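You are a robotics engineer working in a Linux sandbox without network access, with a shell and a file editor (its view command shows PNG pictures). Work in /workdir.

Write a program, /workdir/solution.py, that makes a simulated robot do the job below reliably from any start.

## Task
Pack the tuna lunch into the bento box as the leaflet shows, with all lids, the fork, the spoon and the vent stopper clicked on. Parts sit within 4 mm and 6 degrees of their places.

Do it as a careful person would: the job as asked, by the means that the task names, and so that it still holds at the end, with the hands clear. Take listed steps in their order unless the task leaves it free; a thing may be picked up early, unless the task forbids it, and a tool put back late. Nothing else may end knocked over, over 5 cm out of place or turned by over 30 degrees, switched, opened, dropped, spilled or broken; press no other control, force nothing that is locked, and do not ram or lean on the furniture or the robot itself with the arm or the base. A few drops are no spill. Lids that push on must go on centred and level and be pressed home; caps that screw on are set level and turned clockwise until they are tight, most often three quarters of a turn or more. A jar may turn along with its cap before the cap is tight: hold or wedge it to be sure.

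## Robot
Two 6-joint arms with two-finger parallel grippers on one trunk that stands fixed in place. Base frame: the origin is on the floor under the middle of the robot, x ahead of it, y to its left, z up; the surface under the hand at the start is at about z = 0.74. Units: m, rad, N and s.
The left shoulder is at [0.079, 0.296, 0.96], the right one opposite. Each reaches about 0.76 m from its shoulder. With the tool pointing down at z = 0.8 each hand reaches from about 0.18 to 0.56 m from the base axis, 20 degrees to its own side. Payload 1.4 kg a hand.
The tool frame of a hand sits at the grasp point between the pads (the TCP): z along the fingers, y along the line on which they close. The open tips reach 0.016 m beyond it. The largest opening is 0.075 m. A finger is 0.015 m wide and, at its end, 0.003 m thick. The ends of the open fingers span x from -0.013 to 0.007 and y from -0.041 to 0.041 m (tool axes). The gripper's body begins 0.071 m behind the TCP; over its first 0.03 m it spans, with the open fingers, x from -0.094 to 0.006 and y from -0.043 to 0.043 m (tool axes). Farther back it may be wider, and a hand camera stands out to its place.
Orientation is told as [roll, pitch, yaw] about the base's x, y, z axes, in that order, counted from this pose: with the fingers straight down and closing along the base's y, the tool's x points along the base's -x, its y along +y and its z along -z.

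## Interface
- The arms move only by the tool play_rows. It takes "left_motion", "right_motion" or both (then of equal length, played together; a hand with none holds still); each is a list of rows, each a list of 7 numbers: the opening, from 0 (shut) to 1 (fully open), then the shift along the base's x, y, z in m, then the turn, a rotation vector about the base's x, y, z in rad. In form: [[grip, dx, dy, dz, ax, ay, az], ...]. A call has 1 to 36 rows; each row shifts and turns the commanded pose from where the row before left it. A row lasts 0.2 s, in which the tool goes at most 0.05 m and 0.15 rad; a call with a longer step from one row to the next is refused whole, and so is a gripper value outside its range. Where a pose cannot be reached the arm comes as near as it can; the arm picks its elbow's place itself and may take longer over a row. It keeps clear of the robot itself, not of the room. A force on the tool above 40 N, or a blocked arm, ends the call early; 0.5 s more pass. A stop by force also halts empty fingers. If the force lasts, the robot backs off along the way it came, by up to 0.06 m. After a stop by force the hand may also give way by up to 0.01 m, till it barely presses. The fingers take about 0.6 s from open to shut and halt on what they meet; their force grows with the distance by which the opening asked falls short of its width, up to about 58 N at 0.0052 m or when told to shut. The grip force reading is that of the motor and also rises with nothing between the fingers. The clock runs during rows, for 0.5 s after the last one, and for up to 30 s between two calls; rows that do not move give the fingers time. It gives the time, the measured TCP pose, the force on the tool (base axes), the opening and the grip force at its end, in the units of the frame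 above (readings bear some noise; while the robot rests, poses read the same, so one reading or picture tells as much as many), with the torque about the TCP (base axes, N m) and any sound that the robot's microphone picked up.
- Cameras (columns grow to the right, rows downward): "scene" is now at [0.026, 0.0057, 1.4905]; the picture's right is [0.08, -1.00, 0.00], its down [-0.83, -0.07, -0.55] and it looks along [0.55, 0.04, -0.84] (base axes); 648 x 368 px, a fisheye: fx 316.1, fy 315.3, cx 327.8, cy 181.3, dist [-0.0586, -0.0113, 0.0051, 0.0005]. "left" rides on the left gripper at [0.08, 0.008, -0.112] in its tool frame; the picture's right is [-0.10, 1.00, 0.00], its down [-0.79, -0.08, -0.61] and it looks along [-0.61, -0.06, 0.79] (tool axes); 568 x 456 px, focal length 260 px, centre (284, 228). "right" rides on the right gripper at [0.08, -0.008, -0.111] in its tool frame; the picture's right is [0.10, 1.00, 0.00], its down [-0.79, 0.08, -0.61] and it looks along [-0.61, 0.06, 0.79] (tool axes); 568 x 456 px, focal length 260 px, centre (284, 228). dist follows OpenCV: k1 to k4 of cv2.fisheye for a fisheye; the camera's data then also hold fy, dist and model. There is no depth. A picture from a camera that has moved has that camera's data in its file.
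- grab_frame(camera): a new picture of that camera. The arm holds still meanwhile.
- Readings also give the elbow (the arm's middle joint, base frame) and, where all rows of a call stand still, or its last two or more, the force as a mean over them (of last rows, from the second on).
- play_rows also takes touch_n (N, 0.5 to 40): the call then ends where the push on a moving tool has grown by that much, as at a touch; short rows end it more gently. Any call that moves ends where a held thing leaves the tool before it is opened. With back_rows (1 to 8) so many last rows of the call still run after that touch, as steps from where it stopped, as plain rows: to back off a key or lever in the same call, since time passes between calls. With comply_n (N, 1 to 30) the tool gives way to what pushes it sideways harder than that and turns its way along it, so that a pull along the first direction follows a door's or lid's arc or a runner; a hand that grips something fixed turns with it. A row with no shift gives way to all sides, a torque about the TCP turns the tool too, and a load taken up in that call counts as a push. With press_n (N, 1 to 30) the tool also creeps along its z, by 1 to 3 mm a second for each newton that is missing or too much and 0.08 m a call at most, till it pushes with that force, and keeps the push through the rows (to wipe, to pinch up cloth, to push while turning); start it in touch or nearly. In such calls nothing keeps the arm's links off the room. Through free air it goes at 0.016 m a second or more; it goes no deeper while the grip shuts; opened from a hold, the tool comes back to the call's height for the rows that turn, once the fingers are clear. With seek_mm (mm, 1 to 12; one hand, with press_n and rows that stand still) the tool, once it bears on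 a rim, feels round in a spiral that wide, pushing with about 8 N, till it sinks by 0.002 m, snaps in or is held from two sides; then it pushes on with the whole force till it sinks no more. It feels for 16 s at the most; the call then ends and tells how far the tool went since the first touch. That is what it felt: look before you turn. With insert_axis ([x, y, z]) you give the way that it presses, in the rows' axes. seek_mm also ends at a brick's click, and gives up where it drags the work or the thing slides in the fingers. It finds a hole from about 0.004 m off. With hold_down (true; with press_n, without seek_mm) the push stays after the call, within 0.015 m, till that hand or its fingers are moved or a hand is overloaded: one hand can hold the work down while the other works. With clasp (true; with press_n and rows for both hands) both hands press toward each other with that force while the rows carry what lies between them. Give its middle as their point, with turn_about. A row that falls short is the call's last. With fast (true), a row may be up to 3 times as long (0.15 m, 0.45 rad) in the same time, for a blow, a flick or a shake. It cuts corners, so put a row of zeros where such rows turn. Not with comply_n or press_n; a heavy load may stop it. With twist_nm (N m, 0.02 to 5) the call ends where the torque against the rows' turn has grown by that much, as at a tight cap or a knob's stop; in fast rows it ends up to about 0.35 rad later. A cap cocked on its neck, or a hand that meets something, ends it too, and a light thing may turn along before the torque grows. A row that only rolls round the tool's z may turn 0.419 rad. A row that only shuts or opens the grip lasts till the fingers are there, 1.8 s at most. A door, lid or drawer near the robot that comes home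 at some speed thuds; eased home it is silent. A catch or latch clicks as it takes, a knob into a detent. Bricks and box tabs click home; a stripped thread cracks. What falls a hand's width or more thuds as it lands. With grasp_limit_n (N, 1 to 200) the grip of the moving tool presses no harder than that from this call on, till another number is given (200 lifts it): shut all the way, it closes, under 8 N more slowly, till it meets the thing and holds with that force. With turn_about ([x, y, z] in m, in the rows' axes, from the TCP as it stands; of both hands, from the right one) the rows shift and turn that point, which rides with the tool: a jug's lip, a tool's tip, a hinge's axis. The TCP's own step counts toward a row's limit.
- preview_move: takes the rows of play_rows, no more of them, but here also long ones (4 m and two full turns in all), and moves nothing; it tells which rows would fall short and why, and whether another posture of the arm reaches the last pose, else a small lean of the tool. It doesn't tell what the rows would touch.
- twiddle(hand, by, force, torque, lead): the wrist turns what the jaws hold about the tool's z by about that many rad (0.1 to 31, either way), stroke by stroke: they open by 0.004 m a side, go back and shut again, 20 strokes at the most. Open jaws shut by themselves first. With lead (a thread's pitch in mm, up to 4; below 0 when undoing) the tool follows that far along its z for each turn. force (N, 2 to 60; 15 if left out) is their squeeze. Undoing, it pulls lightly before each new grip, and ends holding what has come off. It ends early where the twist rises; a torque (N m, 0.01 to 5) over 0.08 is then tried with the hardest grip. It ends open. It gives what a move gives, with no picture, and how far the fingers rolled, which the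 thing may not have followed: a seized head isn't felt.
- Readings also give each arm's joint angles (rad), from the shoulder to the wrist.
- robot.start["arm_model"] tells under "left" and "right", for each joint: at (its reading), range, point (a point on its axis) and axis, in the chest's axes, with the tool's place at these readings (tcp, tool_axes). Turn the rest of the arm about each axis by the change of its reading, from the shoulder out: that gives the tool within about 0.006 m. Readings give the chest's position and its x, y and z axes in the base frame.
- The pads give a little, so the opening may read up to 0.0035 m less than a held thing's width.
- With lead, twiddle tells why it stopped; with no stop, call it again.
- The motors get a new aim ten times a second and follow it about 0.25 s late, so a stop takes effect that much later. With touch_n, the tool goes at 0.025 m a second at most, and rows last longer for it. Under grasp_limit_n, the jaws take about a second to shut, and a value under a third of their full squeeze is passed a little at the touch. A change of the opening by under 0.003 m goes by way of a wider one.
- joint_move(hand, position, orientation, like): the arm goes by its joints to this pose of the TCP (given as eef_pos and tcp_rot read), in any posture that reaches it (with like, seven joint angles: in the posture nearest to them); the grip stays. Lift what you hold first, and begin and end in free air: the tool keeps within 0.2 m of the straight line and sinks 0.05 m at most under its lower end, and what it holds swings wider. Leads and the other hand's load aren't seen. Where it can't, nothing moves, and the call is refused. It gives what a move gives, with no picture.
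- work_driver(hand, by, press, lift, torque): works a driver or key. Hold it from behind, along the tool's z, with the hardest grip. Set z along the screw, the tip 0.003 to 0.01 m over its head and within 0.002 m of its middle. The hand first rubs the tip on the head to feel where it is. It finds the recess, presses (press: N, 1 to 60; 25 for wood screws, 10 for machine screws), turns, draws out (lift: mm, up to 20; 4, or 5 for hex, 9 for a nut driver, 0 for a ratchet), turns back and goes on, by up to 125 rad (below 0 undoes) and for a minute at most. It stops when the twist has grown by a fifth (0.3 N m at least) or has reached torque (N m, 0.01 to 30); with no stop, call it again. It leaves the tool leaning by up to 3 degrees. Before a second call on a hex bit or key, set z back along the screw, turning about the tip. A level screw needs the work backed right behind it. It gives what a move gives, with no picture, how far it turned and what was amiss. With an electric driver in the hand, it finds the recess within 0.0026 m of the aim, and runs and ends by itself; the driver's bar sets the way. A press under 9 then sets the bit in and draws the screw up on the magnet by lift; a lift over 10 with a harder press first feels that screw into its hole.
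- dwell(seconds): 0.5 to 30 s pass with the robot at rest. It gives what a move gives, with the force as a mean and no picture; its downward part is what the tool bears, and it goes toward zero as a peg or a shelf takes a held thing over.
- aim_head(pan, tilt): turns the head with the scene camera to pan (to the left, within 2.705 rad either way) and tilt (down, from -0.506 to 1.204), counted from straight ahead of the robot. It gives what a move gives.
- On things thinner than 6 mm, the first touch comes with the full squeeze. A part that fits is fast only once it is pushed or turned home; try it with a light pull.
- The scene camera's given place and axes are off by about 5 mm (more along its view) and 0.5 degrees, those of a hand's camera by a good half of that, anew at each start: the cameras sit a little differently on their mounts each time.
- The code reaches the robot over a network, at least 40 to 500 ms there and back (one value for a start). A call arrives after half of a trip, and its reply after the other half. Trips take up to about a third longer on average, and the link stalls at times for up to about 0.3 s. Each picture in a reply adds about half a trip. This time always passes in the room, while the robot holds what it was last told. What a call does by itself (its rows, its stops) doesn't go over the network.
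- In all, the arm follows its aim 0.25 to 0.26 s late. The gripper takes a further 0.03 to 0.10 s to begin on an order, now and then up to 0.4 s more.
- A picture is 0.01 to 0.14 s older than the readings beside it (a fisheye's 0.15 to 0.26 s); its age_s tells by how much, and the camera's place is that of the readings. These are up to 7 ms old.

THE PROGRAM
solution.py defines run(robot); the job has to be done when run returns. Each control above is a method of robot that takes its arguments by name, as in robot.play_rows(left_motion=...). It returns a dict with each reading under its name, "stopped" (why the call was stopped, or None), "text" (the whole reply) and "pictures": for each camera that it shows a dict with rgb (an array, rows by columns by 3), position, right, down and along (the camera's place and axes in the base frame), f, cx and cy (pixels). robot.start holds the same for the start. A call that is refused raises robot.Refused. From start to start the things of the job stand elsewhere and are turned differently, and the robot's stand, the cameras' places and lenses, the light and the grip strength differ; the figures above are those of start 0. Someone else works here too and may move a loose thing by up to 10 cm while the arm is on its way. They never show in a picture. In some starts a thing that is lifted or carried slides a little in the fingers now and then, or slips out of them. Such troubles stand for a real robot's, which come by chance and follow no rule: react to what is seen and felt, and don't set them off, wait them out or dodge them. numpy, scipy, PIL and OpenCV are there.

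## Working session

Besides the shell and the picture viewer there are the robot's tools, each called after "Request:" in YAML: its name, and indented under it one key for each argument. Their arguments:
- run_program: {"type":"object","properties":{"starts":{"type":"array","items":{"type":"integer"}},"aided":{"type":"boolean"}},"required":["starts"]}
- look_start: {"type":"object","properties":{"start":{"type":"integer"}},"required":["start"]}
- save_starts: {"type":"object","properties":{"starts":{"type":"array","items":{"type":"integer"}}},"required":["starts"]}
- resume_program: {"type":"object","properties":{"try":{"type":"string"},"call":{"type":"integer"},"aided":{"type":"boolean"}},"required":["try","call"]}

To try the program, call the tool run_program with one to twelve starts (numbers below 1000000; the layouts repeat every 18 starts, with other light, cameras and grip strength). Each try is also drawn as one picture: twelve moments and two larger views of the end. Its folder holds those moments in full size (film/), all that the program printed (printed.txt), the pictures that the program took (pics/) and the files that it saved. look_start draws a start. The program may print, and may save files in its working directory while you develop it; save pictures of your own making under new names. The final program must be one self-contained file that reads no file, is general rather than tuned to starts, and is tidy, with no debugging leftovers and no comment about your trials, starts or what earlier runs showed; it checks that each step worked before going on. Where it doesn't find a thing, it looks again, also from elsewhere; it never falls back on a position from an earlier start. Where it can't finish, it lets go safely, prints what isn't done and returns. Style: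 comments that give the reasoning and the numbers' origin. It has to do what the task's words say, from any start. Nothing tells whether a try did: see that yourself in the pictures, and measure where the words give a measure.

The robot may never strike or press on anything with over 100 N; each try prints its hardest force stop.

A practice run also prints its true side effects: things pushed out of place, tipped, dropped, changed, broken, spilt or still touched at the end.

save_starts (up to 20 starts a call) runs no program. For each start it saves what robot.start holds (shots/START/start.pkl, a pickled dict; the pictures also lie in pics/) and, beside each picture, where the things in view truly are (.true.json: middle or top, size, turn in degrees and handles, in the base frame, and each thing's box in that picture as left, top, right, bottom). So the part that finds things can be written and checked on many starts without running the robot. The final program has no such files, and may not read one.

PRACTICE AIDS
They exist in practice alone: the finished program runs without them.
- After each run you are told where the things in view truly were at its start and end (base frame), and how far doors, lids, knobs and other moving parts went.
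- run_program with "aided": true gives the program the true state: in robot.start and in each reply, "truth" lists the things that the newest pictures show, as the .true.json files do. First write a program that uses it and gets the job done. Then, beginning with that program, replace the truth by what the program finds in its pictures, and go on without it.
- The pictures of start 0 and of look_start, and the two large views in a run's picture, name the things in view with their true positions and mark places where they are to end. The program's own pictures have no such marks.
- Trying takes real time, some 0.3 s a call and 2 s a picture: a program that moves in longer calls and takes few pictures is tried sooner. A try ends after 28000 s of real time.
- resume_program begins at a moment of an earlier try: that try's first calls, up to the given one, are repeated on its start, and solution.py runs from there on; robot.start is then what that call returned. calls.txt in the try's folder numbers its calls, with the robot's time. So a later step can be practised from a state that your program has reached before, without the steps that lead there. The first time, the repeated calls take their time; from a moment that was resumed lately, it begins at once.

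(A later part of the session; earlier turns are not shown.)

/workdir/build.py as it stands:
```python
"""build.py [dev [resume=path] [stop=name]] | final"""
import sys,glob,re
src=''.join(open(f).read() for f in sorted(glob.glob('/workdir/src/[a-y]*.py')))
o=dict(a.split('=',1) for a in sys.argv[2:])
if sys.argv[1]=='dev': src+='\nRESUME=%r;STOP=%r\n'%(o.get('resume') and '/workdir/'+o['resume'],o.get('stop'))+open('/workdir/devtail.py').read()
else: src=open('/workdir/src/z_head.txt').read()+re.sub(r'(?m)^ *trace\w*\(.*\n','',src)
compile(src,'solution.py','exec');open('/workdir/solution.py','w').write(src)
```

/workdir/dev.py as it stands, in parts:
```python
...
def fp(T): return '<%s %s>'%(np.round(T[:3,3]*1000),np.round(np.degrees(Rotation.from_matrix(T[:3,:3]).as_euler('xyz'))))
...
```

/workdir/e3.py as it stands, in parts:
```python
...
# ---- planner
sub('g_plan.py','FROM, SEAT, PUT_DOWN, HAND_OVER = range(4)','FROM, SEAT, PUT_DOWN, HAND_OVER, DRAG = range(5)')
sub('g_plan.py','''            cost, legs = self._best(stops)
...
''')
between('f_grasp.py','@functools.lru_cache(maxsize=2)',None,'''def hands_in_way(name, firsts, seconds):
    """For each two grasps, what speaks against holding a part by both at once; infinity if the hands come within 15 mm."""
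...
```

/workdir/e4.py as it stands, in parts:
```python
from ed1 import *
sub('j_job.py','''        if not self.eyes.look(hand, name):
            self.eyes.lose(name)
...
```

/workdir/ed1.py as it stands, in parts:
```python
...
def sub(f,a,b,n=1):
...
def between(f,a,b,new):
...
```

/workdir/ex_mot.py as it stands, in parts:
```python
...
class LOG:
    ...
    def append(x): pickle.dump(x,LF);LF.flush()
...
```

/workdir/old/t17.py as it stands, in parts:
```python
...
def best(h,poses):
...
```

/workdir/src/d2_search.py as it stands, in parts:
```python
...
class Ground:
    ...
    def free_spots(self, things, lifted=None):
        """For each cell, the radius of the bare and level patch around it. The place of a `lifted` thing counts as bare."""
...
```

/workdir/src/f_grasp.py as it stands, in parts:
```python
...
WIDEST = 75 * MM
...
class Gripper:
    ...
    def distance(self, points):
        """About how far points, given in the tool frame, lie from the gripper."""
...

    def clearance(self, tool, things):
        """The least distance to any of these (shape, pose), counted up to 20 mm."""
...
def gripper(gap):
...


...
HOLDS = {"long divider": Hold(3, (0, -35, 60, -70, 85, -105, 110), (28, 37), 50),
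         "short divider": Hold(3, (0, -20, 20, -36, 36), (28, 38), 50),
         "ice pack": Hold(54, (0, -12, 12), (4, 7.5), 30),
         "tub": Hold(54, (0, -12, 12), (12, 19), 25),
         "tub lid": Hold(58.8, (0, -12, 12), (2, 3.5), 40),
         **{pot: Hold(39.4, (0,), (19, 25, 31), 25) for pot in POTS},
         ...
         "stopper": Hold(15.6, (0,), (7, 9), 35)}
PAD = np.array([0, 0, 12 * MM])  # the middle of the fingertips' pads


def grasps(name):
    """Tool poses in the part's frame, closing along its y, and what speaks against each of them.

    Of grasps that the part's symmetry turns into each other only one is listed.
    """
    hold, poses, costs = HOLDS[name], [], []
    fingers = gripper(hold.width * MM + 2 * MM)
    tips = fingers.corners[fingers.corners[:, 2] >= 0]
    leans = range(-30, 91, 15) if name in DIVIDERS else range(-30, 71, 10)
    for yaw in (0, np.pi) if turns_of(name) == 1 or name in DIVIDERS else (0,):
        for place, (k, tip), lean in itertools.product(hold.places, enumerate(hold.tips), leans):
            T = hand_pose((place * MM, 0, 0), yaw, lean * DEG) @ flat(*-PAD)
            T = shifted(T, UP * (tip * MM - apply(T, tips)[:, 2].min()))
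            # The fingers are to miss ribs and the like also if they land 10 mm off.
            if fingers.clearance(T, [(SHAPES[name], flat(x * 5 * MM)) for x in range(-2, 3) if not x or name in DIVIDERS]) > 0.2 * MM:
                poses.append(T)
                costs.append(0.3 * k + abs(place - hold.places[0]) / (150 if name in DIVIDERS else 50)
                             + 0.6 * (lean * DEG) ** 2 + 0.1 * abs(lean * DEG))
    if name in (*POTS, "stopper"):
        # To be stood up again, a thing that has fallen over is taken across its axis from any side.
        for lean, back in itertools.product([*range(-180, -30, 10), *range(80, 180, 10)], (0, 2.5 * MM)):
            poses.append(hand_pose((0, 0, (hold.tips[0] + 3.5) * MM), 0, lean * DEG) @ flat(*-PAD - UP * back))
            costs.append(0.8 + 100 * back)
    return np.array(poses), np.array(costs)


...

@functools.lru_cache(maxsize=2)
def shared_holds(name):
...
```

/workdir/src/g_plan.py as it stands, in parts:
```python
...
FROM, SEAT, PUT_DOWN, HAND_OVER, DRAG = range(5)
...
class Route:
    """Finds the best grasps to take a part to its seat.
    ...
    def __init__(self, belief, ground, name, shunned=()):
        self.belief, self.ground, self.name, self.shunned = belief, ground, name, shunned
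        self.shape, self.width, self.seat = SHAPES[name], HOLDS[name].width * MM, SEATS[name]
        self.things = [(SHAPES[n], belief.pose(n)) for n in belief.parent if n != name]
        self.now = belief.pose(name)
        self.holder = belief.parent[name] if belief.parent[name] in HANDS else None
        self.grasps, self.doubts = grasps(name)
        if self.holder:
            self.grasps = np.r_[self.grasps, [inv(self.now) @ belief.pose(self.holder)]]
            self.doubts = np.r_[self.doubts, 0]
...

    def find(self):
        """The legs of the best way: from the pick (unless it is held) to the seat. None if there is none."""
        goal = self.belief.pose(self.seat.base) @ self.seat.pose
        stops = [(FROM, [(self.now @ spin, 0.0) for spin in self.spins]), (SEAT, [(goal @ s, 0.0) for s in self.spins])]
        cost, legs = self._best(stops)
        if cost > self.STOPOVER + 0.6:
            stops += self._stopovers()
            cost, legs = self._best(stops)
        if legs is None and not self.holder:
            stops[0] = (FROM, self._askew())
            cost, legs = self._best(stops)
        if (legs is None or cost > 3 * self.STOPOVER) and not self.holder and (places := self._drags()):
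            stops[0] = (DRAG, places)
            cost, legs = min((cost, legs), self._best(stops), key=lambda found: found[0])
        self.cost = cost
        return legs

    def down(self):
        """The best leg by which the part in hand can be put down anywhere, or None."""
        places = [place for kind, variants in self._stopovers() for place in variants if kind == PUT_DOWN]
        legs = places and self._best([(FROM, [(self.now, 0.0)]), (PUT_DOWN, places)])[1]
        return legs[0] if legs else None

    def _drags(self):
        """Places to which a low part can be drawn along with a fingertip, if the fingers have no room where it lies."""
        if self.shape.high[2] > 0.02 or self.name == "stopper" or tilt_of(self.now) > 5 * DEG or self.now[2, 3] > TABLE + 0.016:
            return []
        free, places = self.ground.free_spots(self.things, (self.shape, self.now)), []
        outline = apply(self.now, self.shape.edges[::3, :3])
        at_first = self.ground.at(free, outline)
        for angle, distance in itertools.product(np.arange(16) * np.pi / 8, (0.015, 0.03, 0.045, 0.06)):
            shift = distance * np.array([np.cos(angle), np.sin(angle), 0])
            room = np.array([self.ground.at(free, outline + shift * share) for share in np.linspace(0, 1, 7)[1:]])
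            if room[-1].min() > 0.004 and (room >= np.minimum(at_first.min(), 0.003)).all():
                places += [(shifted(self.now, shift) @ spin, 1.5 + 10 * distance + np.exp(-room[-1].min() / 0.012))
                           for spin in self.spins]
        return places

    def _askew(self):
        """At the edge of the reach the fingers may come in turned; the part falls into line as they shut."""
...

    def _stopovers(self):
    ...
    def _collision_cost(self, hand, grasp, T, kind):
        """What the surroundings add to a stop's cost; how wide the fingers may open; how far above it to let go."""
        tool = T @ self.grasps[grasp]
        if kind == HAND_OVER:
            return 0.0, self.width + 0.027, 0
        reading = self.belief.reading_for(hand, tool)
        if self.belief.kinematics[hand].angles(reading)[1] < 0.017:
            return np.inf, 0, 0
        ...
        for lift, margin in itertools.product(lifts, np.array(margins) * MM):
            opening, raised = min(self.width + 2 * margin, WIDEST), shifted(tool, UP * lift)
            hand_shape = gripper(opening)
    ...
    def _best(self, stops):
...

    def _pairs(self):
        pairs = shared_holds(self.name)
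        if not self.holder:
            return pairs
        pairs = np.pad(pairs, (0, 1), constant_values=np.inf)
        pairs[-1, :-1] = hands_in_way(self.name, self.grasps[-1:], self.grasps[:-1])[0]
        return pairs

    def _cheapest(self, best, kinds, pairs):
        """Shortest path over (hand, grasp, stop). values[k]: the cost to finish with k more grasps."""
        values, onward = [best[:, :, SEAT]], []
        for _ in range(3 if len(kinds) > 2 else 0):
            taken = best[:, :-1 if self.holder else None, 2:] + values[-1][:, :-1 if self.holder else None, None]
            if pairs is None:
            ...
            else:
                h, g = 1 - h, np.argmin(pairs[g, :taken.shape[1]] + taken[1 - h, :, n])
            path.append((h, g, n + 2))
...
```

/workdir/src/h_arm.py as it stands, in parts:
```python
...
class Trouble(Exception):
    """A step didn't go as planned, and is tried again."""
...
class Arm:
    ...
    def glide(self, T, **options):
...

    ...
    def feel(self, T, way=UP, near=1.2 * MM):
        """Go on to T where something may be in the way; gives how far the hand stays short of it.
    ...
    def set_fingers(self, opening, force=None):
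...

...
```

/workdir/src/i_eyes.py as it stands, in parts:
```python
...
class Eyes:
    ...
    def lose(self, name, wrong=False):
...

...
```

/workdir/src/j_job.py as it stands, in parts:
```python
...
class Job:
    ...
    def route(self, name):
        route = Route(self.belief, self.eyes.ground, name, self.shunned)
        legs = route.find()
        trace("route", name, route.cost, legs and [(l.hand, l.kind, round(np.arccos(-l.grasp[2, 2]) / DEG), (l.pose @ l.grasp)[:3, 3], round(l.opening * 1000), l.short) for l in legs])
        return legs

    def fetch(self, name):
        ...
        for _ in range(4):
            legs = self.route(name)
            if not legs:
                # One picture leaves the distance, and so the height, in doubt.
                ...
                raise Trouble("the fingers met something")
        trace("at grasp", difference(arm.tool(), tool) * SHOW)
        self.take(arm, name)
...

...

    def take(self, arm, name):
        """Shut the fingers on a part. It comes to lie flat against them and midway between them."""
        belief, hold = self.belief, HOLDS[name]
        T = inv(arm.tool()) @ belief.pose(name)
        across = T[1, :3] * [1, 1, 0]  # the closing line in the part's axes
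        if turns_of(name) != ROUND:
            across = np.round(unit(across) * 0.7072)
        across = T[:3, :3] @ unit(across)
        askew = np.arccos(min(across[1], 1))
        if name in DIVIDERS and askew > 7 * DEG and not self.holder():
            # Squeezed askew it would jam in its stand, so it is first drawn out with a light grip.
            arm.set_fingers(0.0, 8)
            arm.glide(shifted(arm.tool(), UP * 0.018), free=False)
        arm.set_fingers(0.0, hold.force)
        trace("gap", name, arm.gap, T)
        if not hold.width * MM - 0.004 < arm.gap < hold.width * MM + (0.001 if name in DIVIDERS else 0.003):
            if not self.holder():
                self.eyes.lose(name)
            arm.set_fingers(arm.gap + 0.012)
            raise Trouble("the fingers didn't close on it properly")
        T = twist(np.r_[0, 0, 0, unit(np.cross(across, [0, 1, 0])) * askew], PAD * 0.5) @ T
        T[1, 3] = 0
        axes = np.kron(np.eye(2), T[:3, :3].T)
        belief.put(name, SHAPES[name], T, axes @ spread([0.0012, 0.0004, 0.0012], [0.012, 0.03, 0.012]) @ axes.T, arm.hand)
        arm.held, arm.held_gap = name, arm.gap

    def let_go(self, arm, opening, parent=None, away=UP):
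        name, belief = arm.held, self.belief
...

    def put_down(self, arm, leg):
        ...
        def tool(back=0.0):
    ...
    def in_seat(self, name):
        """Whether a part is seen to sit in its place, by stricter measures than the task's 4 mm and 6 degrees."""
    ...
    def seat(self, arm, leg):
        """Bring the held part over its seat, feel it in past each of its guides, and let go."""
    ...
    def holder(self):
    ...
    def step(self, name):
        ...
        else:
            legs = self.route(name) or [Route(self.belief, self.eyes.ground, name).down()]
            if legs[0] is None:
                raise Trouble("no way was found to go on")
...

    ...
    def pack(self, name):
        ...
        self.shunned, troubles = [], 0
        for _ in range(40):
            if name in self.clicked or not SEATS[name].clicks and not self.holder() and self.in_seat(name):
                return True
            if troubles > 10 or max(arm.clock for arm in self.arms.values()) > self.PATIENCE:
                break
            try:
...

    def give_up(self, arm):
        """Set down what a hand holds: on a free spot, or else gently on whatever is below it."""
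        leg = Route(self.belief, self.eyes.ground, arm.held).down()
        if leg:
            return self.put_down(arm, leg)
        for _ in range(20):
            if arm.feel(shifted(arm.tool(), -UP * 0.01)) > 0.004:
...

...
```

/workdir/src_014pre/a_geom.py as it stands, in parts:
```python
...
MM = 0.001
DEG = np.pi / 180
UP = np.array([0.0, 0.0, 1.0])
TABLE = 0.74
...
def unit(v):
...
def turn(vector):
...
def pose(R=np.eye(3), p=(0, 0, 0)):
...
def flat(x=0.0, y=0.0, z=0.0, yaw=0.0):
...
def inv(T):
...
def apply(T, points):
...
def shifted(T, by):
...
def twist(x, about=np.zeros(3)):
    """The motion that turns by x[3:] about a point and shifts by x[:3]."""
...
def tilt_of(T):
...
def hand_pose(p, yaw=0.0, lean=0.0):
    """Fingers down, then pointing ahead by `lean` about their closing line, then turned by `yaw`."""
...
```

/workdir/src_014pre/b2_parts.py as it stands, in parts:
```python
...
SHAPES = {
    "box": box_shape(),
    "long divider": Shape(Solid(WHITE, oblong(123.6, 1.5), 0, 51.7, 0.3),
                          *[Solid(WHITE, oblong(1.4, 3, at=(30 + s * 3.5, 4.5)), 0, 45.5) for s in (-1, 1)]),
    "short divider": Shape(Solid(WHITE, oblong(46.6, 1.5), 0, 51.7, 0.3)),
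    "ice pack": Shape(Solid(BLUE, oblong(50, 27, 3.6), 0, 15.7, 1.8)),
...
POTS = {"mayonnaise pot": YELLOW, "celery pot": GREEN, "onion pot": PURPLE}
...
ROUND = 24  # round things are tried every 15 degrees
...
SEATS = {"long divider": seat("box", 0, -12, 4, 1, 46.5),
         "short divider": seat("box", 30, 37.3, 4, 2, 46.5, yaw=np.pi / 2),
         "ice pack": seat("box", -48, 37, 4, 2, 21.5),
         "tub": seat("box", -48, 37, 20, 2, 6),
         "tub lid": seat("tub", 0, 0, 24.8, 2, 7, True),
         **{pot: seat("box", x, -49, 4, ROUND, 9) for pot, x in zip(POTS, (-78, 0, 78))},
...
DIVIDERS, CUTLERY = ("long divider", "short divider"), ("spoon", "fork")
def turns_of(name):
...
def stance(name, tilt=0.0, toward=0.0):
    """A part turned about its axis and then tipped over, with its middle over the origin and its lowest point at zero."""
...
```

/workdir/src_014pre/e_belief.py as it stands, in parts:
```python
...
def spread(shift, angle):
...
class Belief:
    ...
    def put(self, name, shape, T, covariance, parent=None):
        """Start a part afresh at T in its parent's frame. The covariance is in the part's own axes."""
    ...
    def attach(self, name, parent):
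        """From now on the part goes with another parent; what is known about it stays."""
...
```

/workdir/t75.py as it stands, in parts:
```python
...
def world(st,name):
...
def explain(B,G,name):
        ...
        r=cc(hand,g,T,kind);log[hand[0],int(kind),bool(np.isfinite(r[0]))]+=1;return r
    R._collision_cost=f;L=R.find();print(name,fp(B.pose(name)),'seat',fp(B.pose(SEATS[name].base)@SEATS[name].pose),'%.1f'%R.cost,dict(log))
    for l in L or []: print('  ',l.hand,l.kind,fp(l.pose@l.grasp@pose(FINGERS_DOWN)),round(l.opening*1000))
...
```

```bash
cd /workdir; cat > e5.py <<'EOF'
from ed1 import *
between('f_grasp.py','def grasps(name):','@functools.lru_cache(maxsize=2)','''def grasp_width(name, grasp):
    return SHAPES[name].high[2] if abs(grasp[2, 1]) > 0.7 else HOLDS[name].width * MM


def from_above(name, hold, leans, lie=np.eye(4)):
    """Tool poses in the frame of a part that lies at `lie`, closing along y, and what speaks against each of them.

    Of grasps that the part's symmetry turns into each other only one is listed.
    """
    fingers, found = gripper(hold.width * MM + 2 * MM), []
    tips = fingers.corners[fingers.corners[:, 2] >= 0]
    for yaw in (0, np.pi) if turns_of(name) == 1 or name in DIVIDERS else (0,):
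        for place, (k, tip), lean in itertools.product(hold.places, enumerate(hold.tips), leans):
            T = hand_pose((place * MM, 0, 0), yaw, lean * DEG) @ flat(*-PAD)
            T = inv(lie) @ shifted(T, UP * (tip * MM - apply(T, tips)[:, 2].min()))
            # The fingers are to miss ribs and the like also if they land 10 mm off.
            if fingers.clearance(T, [(SHAPES[name], flat(x * 5 * MM)) for x in range(-2, 3) if not x or name in DIVIDERS]) > 0.2 * MM:
                found.append((T, 0.3 * k + abs(place - hold.places[0]) / (150 if name in DIVIDERS else 50)
                              + 0.6 * (lean * DEG) ** 2 + 0.1 * abs(lean * DEG)))
    return found


@functools.lru_cache(maxsize=2)
def grasps(name):
    hold = HOLDS[name]
    found = from_above(name, hold, range(-30, 91, 15) if name in DIVIDERS else range(-30, 71, 10))
    if name in STUBBY:
        # To be stood up again, a thing that has fallen over is taken across its axis from any side.
        for lean, back in itertools.product([*range(-180, -30, 10), *range(80, 180, 10)], (0, 2.5 * MM)):
            found.append((hand_pose((0, 0, (hold.tips[0] + 3.5) * MM), 0, lean * DEG) @ flat(*-PAD - UP * back), 0.8 + 100 * back))
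    return [np.array(column) for column in zip(*found)]


def rescue_grasps(name):
    """Grasps for a divider that lies flat, across its edges, and for any other part that lies upside down."""
    hold, height = HOLDS[name], SHAPES[name].high[2]
    if name in DIVIDERS:
        hold = hold._replace(width=height / MM, tips=(0,))
        found = [grasp for s in (-1, 1) for grasp in from_above(
            name, hold, (0, -10, 10), pose(turn([s * np.pi / 2, 0, 0]), (0, s * height / 2, 1.5 * MM)))]
    else:
        if turns_of(name) < 4:  # both hands close the same way, so each keeps to one end
            hold = hold._replace(places=(hold.places[0] - 25, hold.places[0] + 25))
        found = from_above(name, hold, range(-30, 51, 10), pose(turn([np.pi, 0, 0]), UP * height))
    return [np.array(column) for column in zip(*found)]


def hands_in_way(name, firsts, seconds):
    """For each two grasps, what speaks against holding a part by both at once; infinity if the hands come within 12 mm."""

    def gaps(ones, others):
        hand, points = gripper(grasp_width(name, ones[0]) + 0.017), gripper(grasp_width(name, others[0]) + 0.017).points
        points = points[points[:, 1] >= 0] if ones is others else points  # both are symmetric about the plate then
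        return np.array([hand.distance(points @ (inv(T) @ others)[:, :3, :3].transpose(0, 2, 1)
                                       + (inv(T) @ others)[:, None, :3, 3]).min(1) for T in ones])

    gap = gaps(firsts, seconds)
    gap = np.minimum(gap, (gap if firsts is seconds else gaps(seconds, firsts)).T)
    return np.float32(np.where(gap > 0.012, 1.3 * np.clip(1 - gap / 0.045, 0, 1), np.inf))


''')
sub('f_grasp.py','PAD = np.array(','STUBBY = (*POTS, "crackers", "stopper")  # these can lie on their sides\nPAD = np.array(')
G='g_plan.py'
sub(G,'''        if self.holder:
            self.grasps = np.r_[self.grasps, [inv''','''        self.regular = len(self.grasps)  # those that follow serve for the first leg only
        if self.holder:
            self.grasps = np.r_[self.grasps, [inv''')
between(G,'    def find(self):','    def _drags(self):','''    def find(self):
        """The legs of the best way from the pick (unless it is held) to the seat, or at least to a better place."""
        goal = self.belief.pose(self.seat.base) @ self.seat.pose
        begin, end = (FROM, [(self.now @ spin, 0.0) for spin in self.spins]), (SEAT, [(goal @ s, 0.0) for s in self.spins])
        cost, legs = self._best([begin, end])
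        if cost < self.STOPOVER + 0.6:
            return legs
        stops = [end, *self._stopovers()]
        cost, legs = self._best([begin, *stops])
        if self.holder:
            legs = legs or self.down()
        elif legs is None:
            cost, legs = self._best([(FROM, self._askew()), *stops])
        if cost > 3 * self.STOPOVER and not self.holder and (places := self._drags()):
            cost, legs = min((cost, legs), self._best([(DRAG, places), *stops]), key=lambda found: found[0])
        trace("cost", cost)
        if legs is None and self.name not in ("lid", "stopper") and (self.holder or tilt_of(self.now) > 50 * DEG):
            legs = self._rescue(begin, stops)
        return legs

    def down(self, stops=None):
        """The best leg by which the part in hand can be put down anywhere, in a list; or None."""
        places = [place for kind, variants in stops or self._stopovers() for place in variants if kind == PUT_DOWN]
        return self._best([(FROM, [(self.now, 0.0)]), (PUT_DOWN, places)])[1] if places else None

    def _rescue(self, begin, stops):
        """One hand lifts an overturned part as it lies and holds it out; the other takes it from its top."""
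        if not self.holder:
            self.grasps, self.doubts = map(np.concatenate, zip(grasps(self.name), rescue_grasps(self.name)))
        if self.seat.turns >= 4:  # the fingers of the two hands cross
            self.grasps[:self.regular] = flat(yaw=np.pi / 2) @ self.grasps[:self.regular]
        eighths = np.arange(8) * np.pi / 4
        held_out = [(HAND_OVER, [(flat(x, 0, TABLE + 0.19, yaw) @ pose(turn([0, tilt, 0])) @ flat(yaw=roll), 0.0)])
                    for x in (0.32, 0.42) for yaw in eighths for tilt in eighths[1:4] for roll in eighths]
        if self.name not in DIVIDERS:
            stops = [(PUT_DOWN, [place for _, variants in stops[1:] for place in variants if tilt_of(place[0]) < DEG][::5])]
        return self._best([begin, *stops, *held_out])[1] if stops[0][1] else None

''')
sub(G,'''    def down(self, stops=None):''','''    def down(self):''')
sub(G,'in stops or self._stopovers() for place','in self._stopovers() for place')
sub(G,'name in (*POTS, "stopper"):\n            # Let go','name in STUBBY:\n            # Let go')
sub(G,'''        tool = T @ self.grasps[grasp]
        if kind == HAND_OVER:
            return 0.0, self.width + 0.027, 0
''','''        tool, width = T @ self.grasps[grasp], grasp_width(self.name, self.grasps[grasp])
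        if kind == HAND_OVER:
            return 0.0, width + (0.027 if self.name in DIVIDERS else 0.017), 0
''')
sub(G,'min(self.width + 2 * margin, WIDEST)','min(width + 2 * margin, WIDEST)')
between(G,'    def _pairs(self):','    def _cheapest','''    def _pairs(self):
        """What a change from each grasp to each regular one costs at a handover."""
        pairs = np.full((len(self.grasps), self.regular), np.inf, np.float32)
        if self.name in DIVIDERS:
            pairs[:self.regular] = shared_holds(self.name)
        if len(self.grasps) > self.regular:
            pairs[self.regular:] = hands_in_way(self.name, self.grasps[self.regular:], self.grasps[:self.regular])
        return pairs

''')
sub(G,'taken = best[:, :-1 if self.holder else None, 2:] + values[-1][:, :-1 if self.holder else None, None]','taken = best[:, :self.regular, 2:] + values[-1][:, :self.regular, None]')
sub(G,'pairs[g, :taken.shape[1]] + ','pairs[g] + ')
J='j_job.py'
sub(J,'''        route = Route(self.belief, self.eyes.ground, name, self.shunned)
        legs = route.find()
        trace("route", name, route.cost, legs''','''        legs = Route(self.belief, self.eyes.ground, name, self.shunned).find()
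        trace("route", name, legs''')
sub(J,'''            legs = self.route(name) or [Route(self.belief, self.eyes.ground, name).down()]
            if legs[0] is None:''','''            legs = self.route(name)
            if not legs:''')
sub(J,'''        leg = Route(self.belief, self.eyes.ground, arm.held).down()
        if leg:
            return self.put_down(arm, leg)
''','''        legs = Route(self.belief, self.eyes.ground, arm.held).down()
        if legs:
            return self.put_down(arm, legs[0])
''')
between(J,'    def take(self, arm, name):','    def let_go(','''    def take(self, arm, name):
        """Shut the fingers on a part. It comes to lie flat against them and midway between them."""
        belief, T = self.belief, inv(arm.tool()) @ self.belief.pose(name)
        if turns_of(name) >= 4:  # it is named anew so that the fingers close along its y
            step = 1e-6 if turns_of(name) == ROUND else np.pi / 2
            T = T @ flat(yaw=step * np.round(np.arctan2(-T[1, 0], T[1, 1]) / step))
        width, across = grasp_width(name, inv(T)), T[:3, 1 + np.argmax(np.abs(T[1, 1:3]))]
        across = across * np.sign(across[1])
        askew = np.arccos(min(across[1], 1))
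        if name in DIVIDERS and askew > 7 * DEG and width < 0.01 and not self.holder():
            # Squeezed askew it would jam in its stand, so it is first drawn out with a light grip.
            arm.set_fingers(0.0, 8)
            arm.glide(shifted(arm.tool(), UP * 0.018), free=False)
        arm.set_fingers(0.0, HOLDS[name].force)
        trace("gap", name, arm.gap, T)
        if not width - 0.004 < arm.gap < width + (0.001 if name in DIVIDERS else 0.003):
            if not self.holder():
                self.eyes.lose(name)
            arm.set_fingers(arm.gap + 0.012)
            raise Trouble("the fingers didn't close on it properly")
        T = twist(np.r_[0, 0, 0, unit(np.cross(across, [0, 1, 0])) * askew], PAD * 0.5) @ T
        T[1, 3] = -T[1, 2] * SHAPES[name].high[2] / 2
        axes = np.kron(np.eye(2), T[:3, :3].T)
        belief.put(name, SHAPES[name], T, axes @ spread([0.0012, 0.0004, 0.0012], [0.012, 0.03, 0.012]) @ axes.T, arm.hand)
        arm.held, arm.held_gap = name, arm.gap

''')
sub(J,'''        trace("at grasp",''','''        if name in DIVIDERS and abs(grasp[2, 1]) > 0.7:  # lying flat, it is only 3 mm high
            arm.feel(shifted(tool, -UP * 0.004))
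        trace("at grasp",''')
sub(J,'''        for _ in range(40):
            if name in self.clicked or not SEATS[name].clicks and not self.holder() and self.in_seat(name):
                return True
''','''        for _ in range(40):
            if name in self.clicked or not SEATS[name].clicks and not self.holder() and self.in_seat(name):
                self.belief.attach(name, SEATS[name].base)
                return True
''')
EOF
python e5.py; cat > t76.py <<'EOF'
from t75 import *
def trace(*a): pass
for a in sys.argv[1:]:
    st,name,tilt,toward=a.split(':');B,G=world(int(st),name);P=B.pose(name)
    free=G.free_spots([(SHAPES[n],B.pose(n)) for n in B.parent if n!=name]);free[(G.points[...,0]>.5)|(np.abs(G.points[...,1])>.4)]=0;c=np.unravel_index(np.argmax(free),free.shape);p=G.points[c]
    for yaw in (0.3,1.4,2.6):
        B.put(name,SHAPES[name],flat(*p[:2],TABLE,yaw)@stance(name,float(tilt)*DEG,float(toward)*DEG),spread(.001,.01));t=time.time()
        L=Route(B,G,name).find();print(name,fp(B.pose(name)),'%.0fs'%(time.time()-t),[(l.hand[0],int(l.kind),round(np.degrees(np.arccos(-(l.pose@l.grasp)[2,2])))) for l in L or []])
EOF
sed -i 's/R.cost,dict(log)/0,dict(log)/' t75.py; grep -n "def trace" dev.py; export OMP_NUM_THREADS=1 OPENBLAS_NUM_THREADS=1; nproc; for a in "2:long divider:90:90" "2:short divider:90:90" "2:tub lid:180:0" "2:celery pot lid:180:0" "2:fork:180:0" "2:celery pot:180:0" "2:crackers:90:0" "2:ice pack:180:0" "2:tub:180:0" "2:crackers:180:0"; do python t76.py "$a" 2>&1 | tail -3 & done; wait
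```

```text
53:def trace(*a): pass
1
crackers <[ 433. -404.  765.] [-17.  90.   0.]> 4s [('r', 0, 10), ('r', 2, 55), ('l', 2, 30), ('l', 1, 30)]
crackers <[ 450. -420.  765.] [-80.  90.   0.]> 4s [('r', 0, 40), ('r', 2, 50), ('l', 2, 30), ('l', 1, 30)]
crackers <[ 473. -409.  765.] [-149.   90.    0.]> 4s [('r', 0, 50), ('r', 2, 40), ('l', 2, 30), ('l', 1, 30)]
celery pot lid <[ 454. -158.  750.] [-180.    0. -163.]> 5s [('r', 0, 0), ('r', 3, 90), ('l', 3, 90), ('l', 2, 10)]
celery pot lid <[ 454. -158.  750.] [-180.    0. -100.]> 4s [('r', 0, 0), ('r', 3, 90), ('l', 3, 90), ('l', 2, 10)]
celery pot lid <[ 454. -158.  750.] [180.   0. -31.]> 4s [('r', 0, 0), ('r', 3, 90), ('l', 3, 90), ('l', 2, 10)]
crackers <[ 454. -398.  784.] [-180.    0. -163.]> 14s [('r', 0, 0), ('r', 3, 90), ('l', 3, 90), ('l', 2, 0)]
crackers <[ 454. -398.  784.] [-180.    0. -100.]> 11s [('r', 0, 0), ('r', 3, 90), ('l', 3, 90), ('l', 2, 0)]
crackers <[ 454. -398.  784.] [180.   0. -31.]> 11s [('r', 0, 0), ('r', 3, 90), ('l', 3, 90), ('l', 2, 0)]
ice pack <[ 472. -254.  756.] [-180.    0. -163.]> 17s [('r', 0, 0), ('r', 3, 90), ('l', 3, 60), ('l', 2, 30)]
ice pack <[ 472. -254.  756.] [-180.    0. -100.]> 14s [('r', 0, 0), ('r', 3, 90), ('l', 3, 60), ('l', 2, 30)]
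ice pack <[ 472. -254.  756.] [180.   0. -31.]> 12s [('r', 0, 0), ('r', 3, 90), ('l', 3, 60), ('l', 2, 30)]
tub <[ 481. -242.  772.] [-180.    0. -163.]> 17s [('r', 0, 0), ('r', 3, 90), ('l', 3, 70), ('l', 2, 20)]
tub <[ 481. -242.  772.] [-180.    0. -100.]> 15s [('r', 0, 0), ('r', 3, 90), ('l', 3, 70), ('l', 2, 20)]
tub <[ 481. -242.  772.] [180.   0. -31.]> 12s [('r', 0, 0), ('r', 3, 90), ('l', 3, 70), ('l', 2, 20)]
tub lid <[ 463. -176.  750.] [-180.    0. -163.]> 19s [('r', 0, 0), ('r', 3, 90), ('l', 3, 70), ('l', 2, 20)]
tub lid <[ 463. -176.  750.] [-180.    0. -100.]> 15s [('r', 0, 0), ('r', 3, 90), ('l', 3, 70), ('l', 2, 20)]
tub lid <[ 463. -176.  750.] [180.   0. -31.]> 12s [('r', 0, 0), ('r', 3, 90), ('l', 3, 70), ('l', 2, 20)]
celery pot <[ 463. -176.  780.] [-180.    0. -163.]> 22s [('r', 0, 0), ('r', 3, 90), ('l', 3, 90), ('l', 2, 0)]
celery pot <[ 463. -176.  780.] [-180.    0. -100.]> 18s [('r', 0, 0), ('r', 3, 90), ('l', 3, 90), ('l', 2, 0)]
celery pot <[ 463. -176.  780.] [180.   0. -31.]> 12s [('r', 0, 0), ('r', 3, 90), ('l', 3, 90), ('l', 2, 0)]
fork <[ 454. -398.  748.] [-180.    0. -163.]> 55s [('r', 0, 20), ('r', 3, 76), ('l', 3, 83), ('l', 2, 10)]
fork <[ 454. -398.  748.] [-180.    0. -100.]> 17s [('r', 0, 30), ('r', 3, 60), ('l', 3, 90), ('l', 2, 0)]
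fork <[ 454. -398.  748.] [180.   0. -31.]> 16s [('r', 0, 10), ('r', 3, 80), ('l', 3, 60), ('l', 2, 30)]
short divider <[ 447. -262.  742.] [ 90.   0. 107.]> 67s [('r', 0, 10), ('r', 3, 55), ('l', 3, 30), ('l', 1, 30)]
short divider <[ 468. -279.  742.] [ 90.   0. 170.]> 20s [('r', 0, 0), ('r', 3, 90), ('l', 3, 75), ('l', 1, 30)]
short divider <[ 494. -267.  742.] [  90.    0. -121.]> 16s [('r', 0, 0), ('r', 3, 90), ('l', 3, 75), ('l', 1, 30)]
long divider <[ 447. -262.  742.] [ 90.   0. 107.]> 75s [('r', 0, 10), ('r', 3, 55), ('l', 3, 90), ('l', 1, 0)]
long divider <[ 468. -279.  742.] [ 90.   0. 170.]> 25s [('r', 0, 10), ('r', 3, 66), ('l', 3, 45), ('l', 1, 0)]
long divider <[ 494. -267.  742.] [  90.    0. -121.]> 25s [('r', 0, 10), ('r', 3, 66), ('l', 3, 45), ('l', 1, 0)]
```

```bash
cd /workdir; export OMP_NUM_THREADS=1 OPENBLAS_NUM_THREADS=1; python build.py dev; python t75.py "16:onion pot lid" "8:long divider" "10:celery pot" 2>&1 | cut -c1-100
```

```text
/workdir/t75.py:22: UserWarning: Gimbal lock detected. Setting third angle to zero since it is not p
  st,name=a.split(':');explain(*world(int(st),name),name)
onion pot lid <[218. 110. 740.] [  0.   0. -67.]> seat <[319. 150. 777.] [  0.   0. -92.]> 0.0 {('l'
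   left 4 <[250.  80. 759.] [  0. -10. -97.]> 64
   left 1 <[317. 149. 795.] [  0. -10.  13.]> 50
long divider <[395. 360. 750.] [ 0.  0. -2.]> seat <[440.  67. 744.] [  0.   0. 173.]> 0.0 {('l', 3,
   left 0 <[351. 362. 793.] [ -0. -45.  -2.]> 35
   left 3 <[300.  43. 943.] [  0. -45. -90.]> 30
   right 3 <[300. -93. 943.] [  0. -45.  90.]> 30
   right 1 <[348.  78. 787.] [ -0. -45.  -7.]> 8
celery pot <[ 219. -466.  760.] [-57.  90.   0.]> seat <[296.  32. 744.] [  0.   0. -76.]> 0.0 {('r'
   right 0 <[ 235. -442.  770.] [   0.  -30. -123.]> 57
   right 2 <[ 368. -146.  779.] [  0.  35. -75.]> 57
   left 2 <[ 365. -136.  776.] [  0. -20. -60.]> 57
   left 1 <[300.  34. 780.] [   0.  -20. -151.]> 44
```

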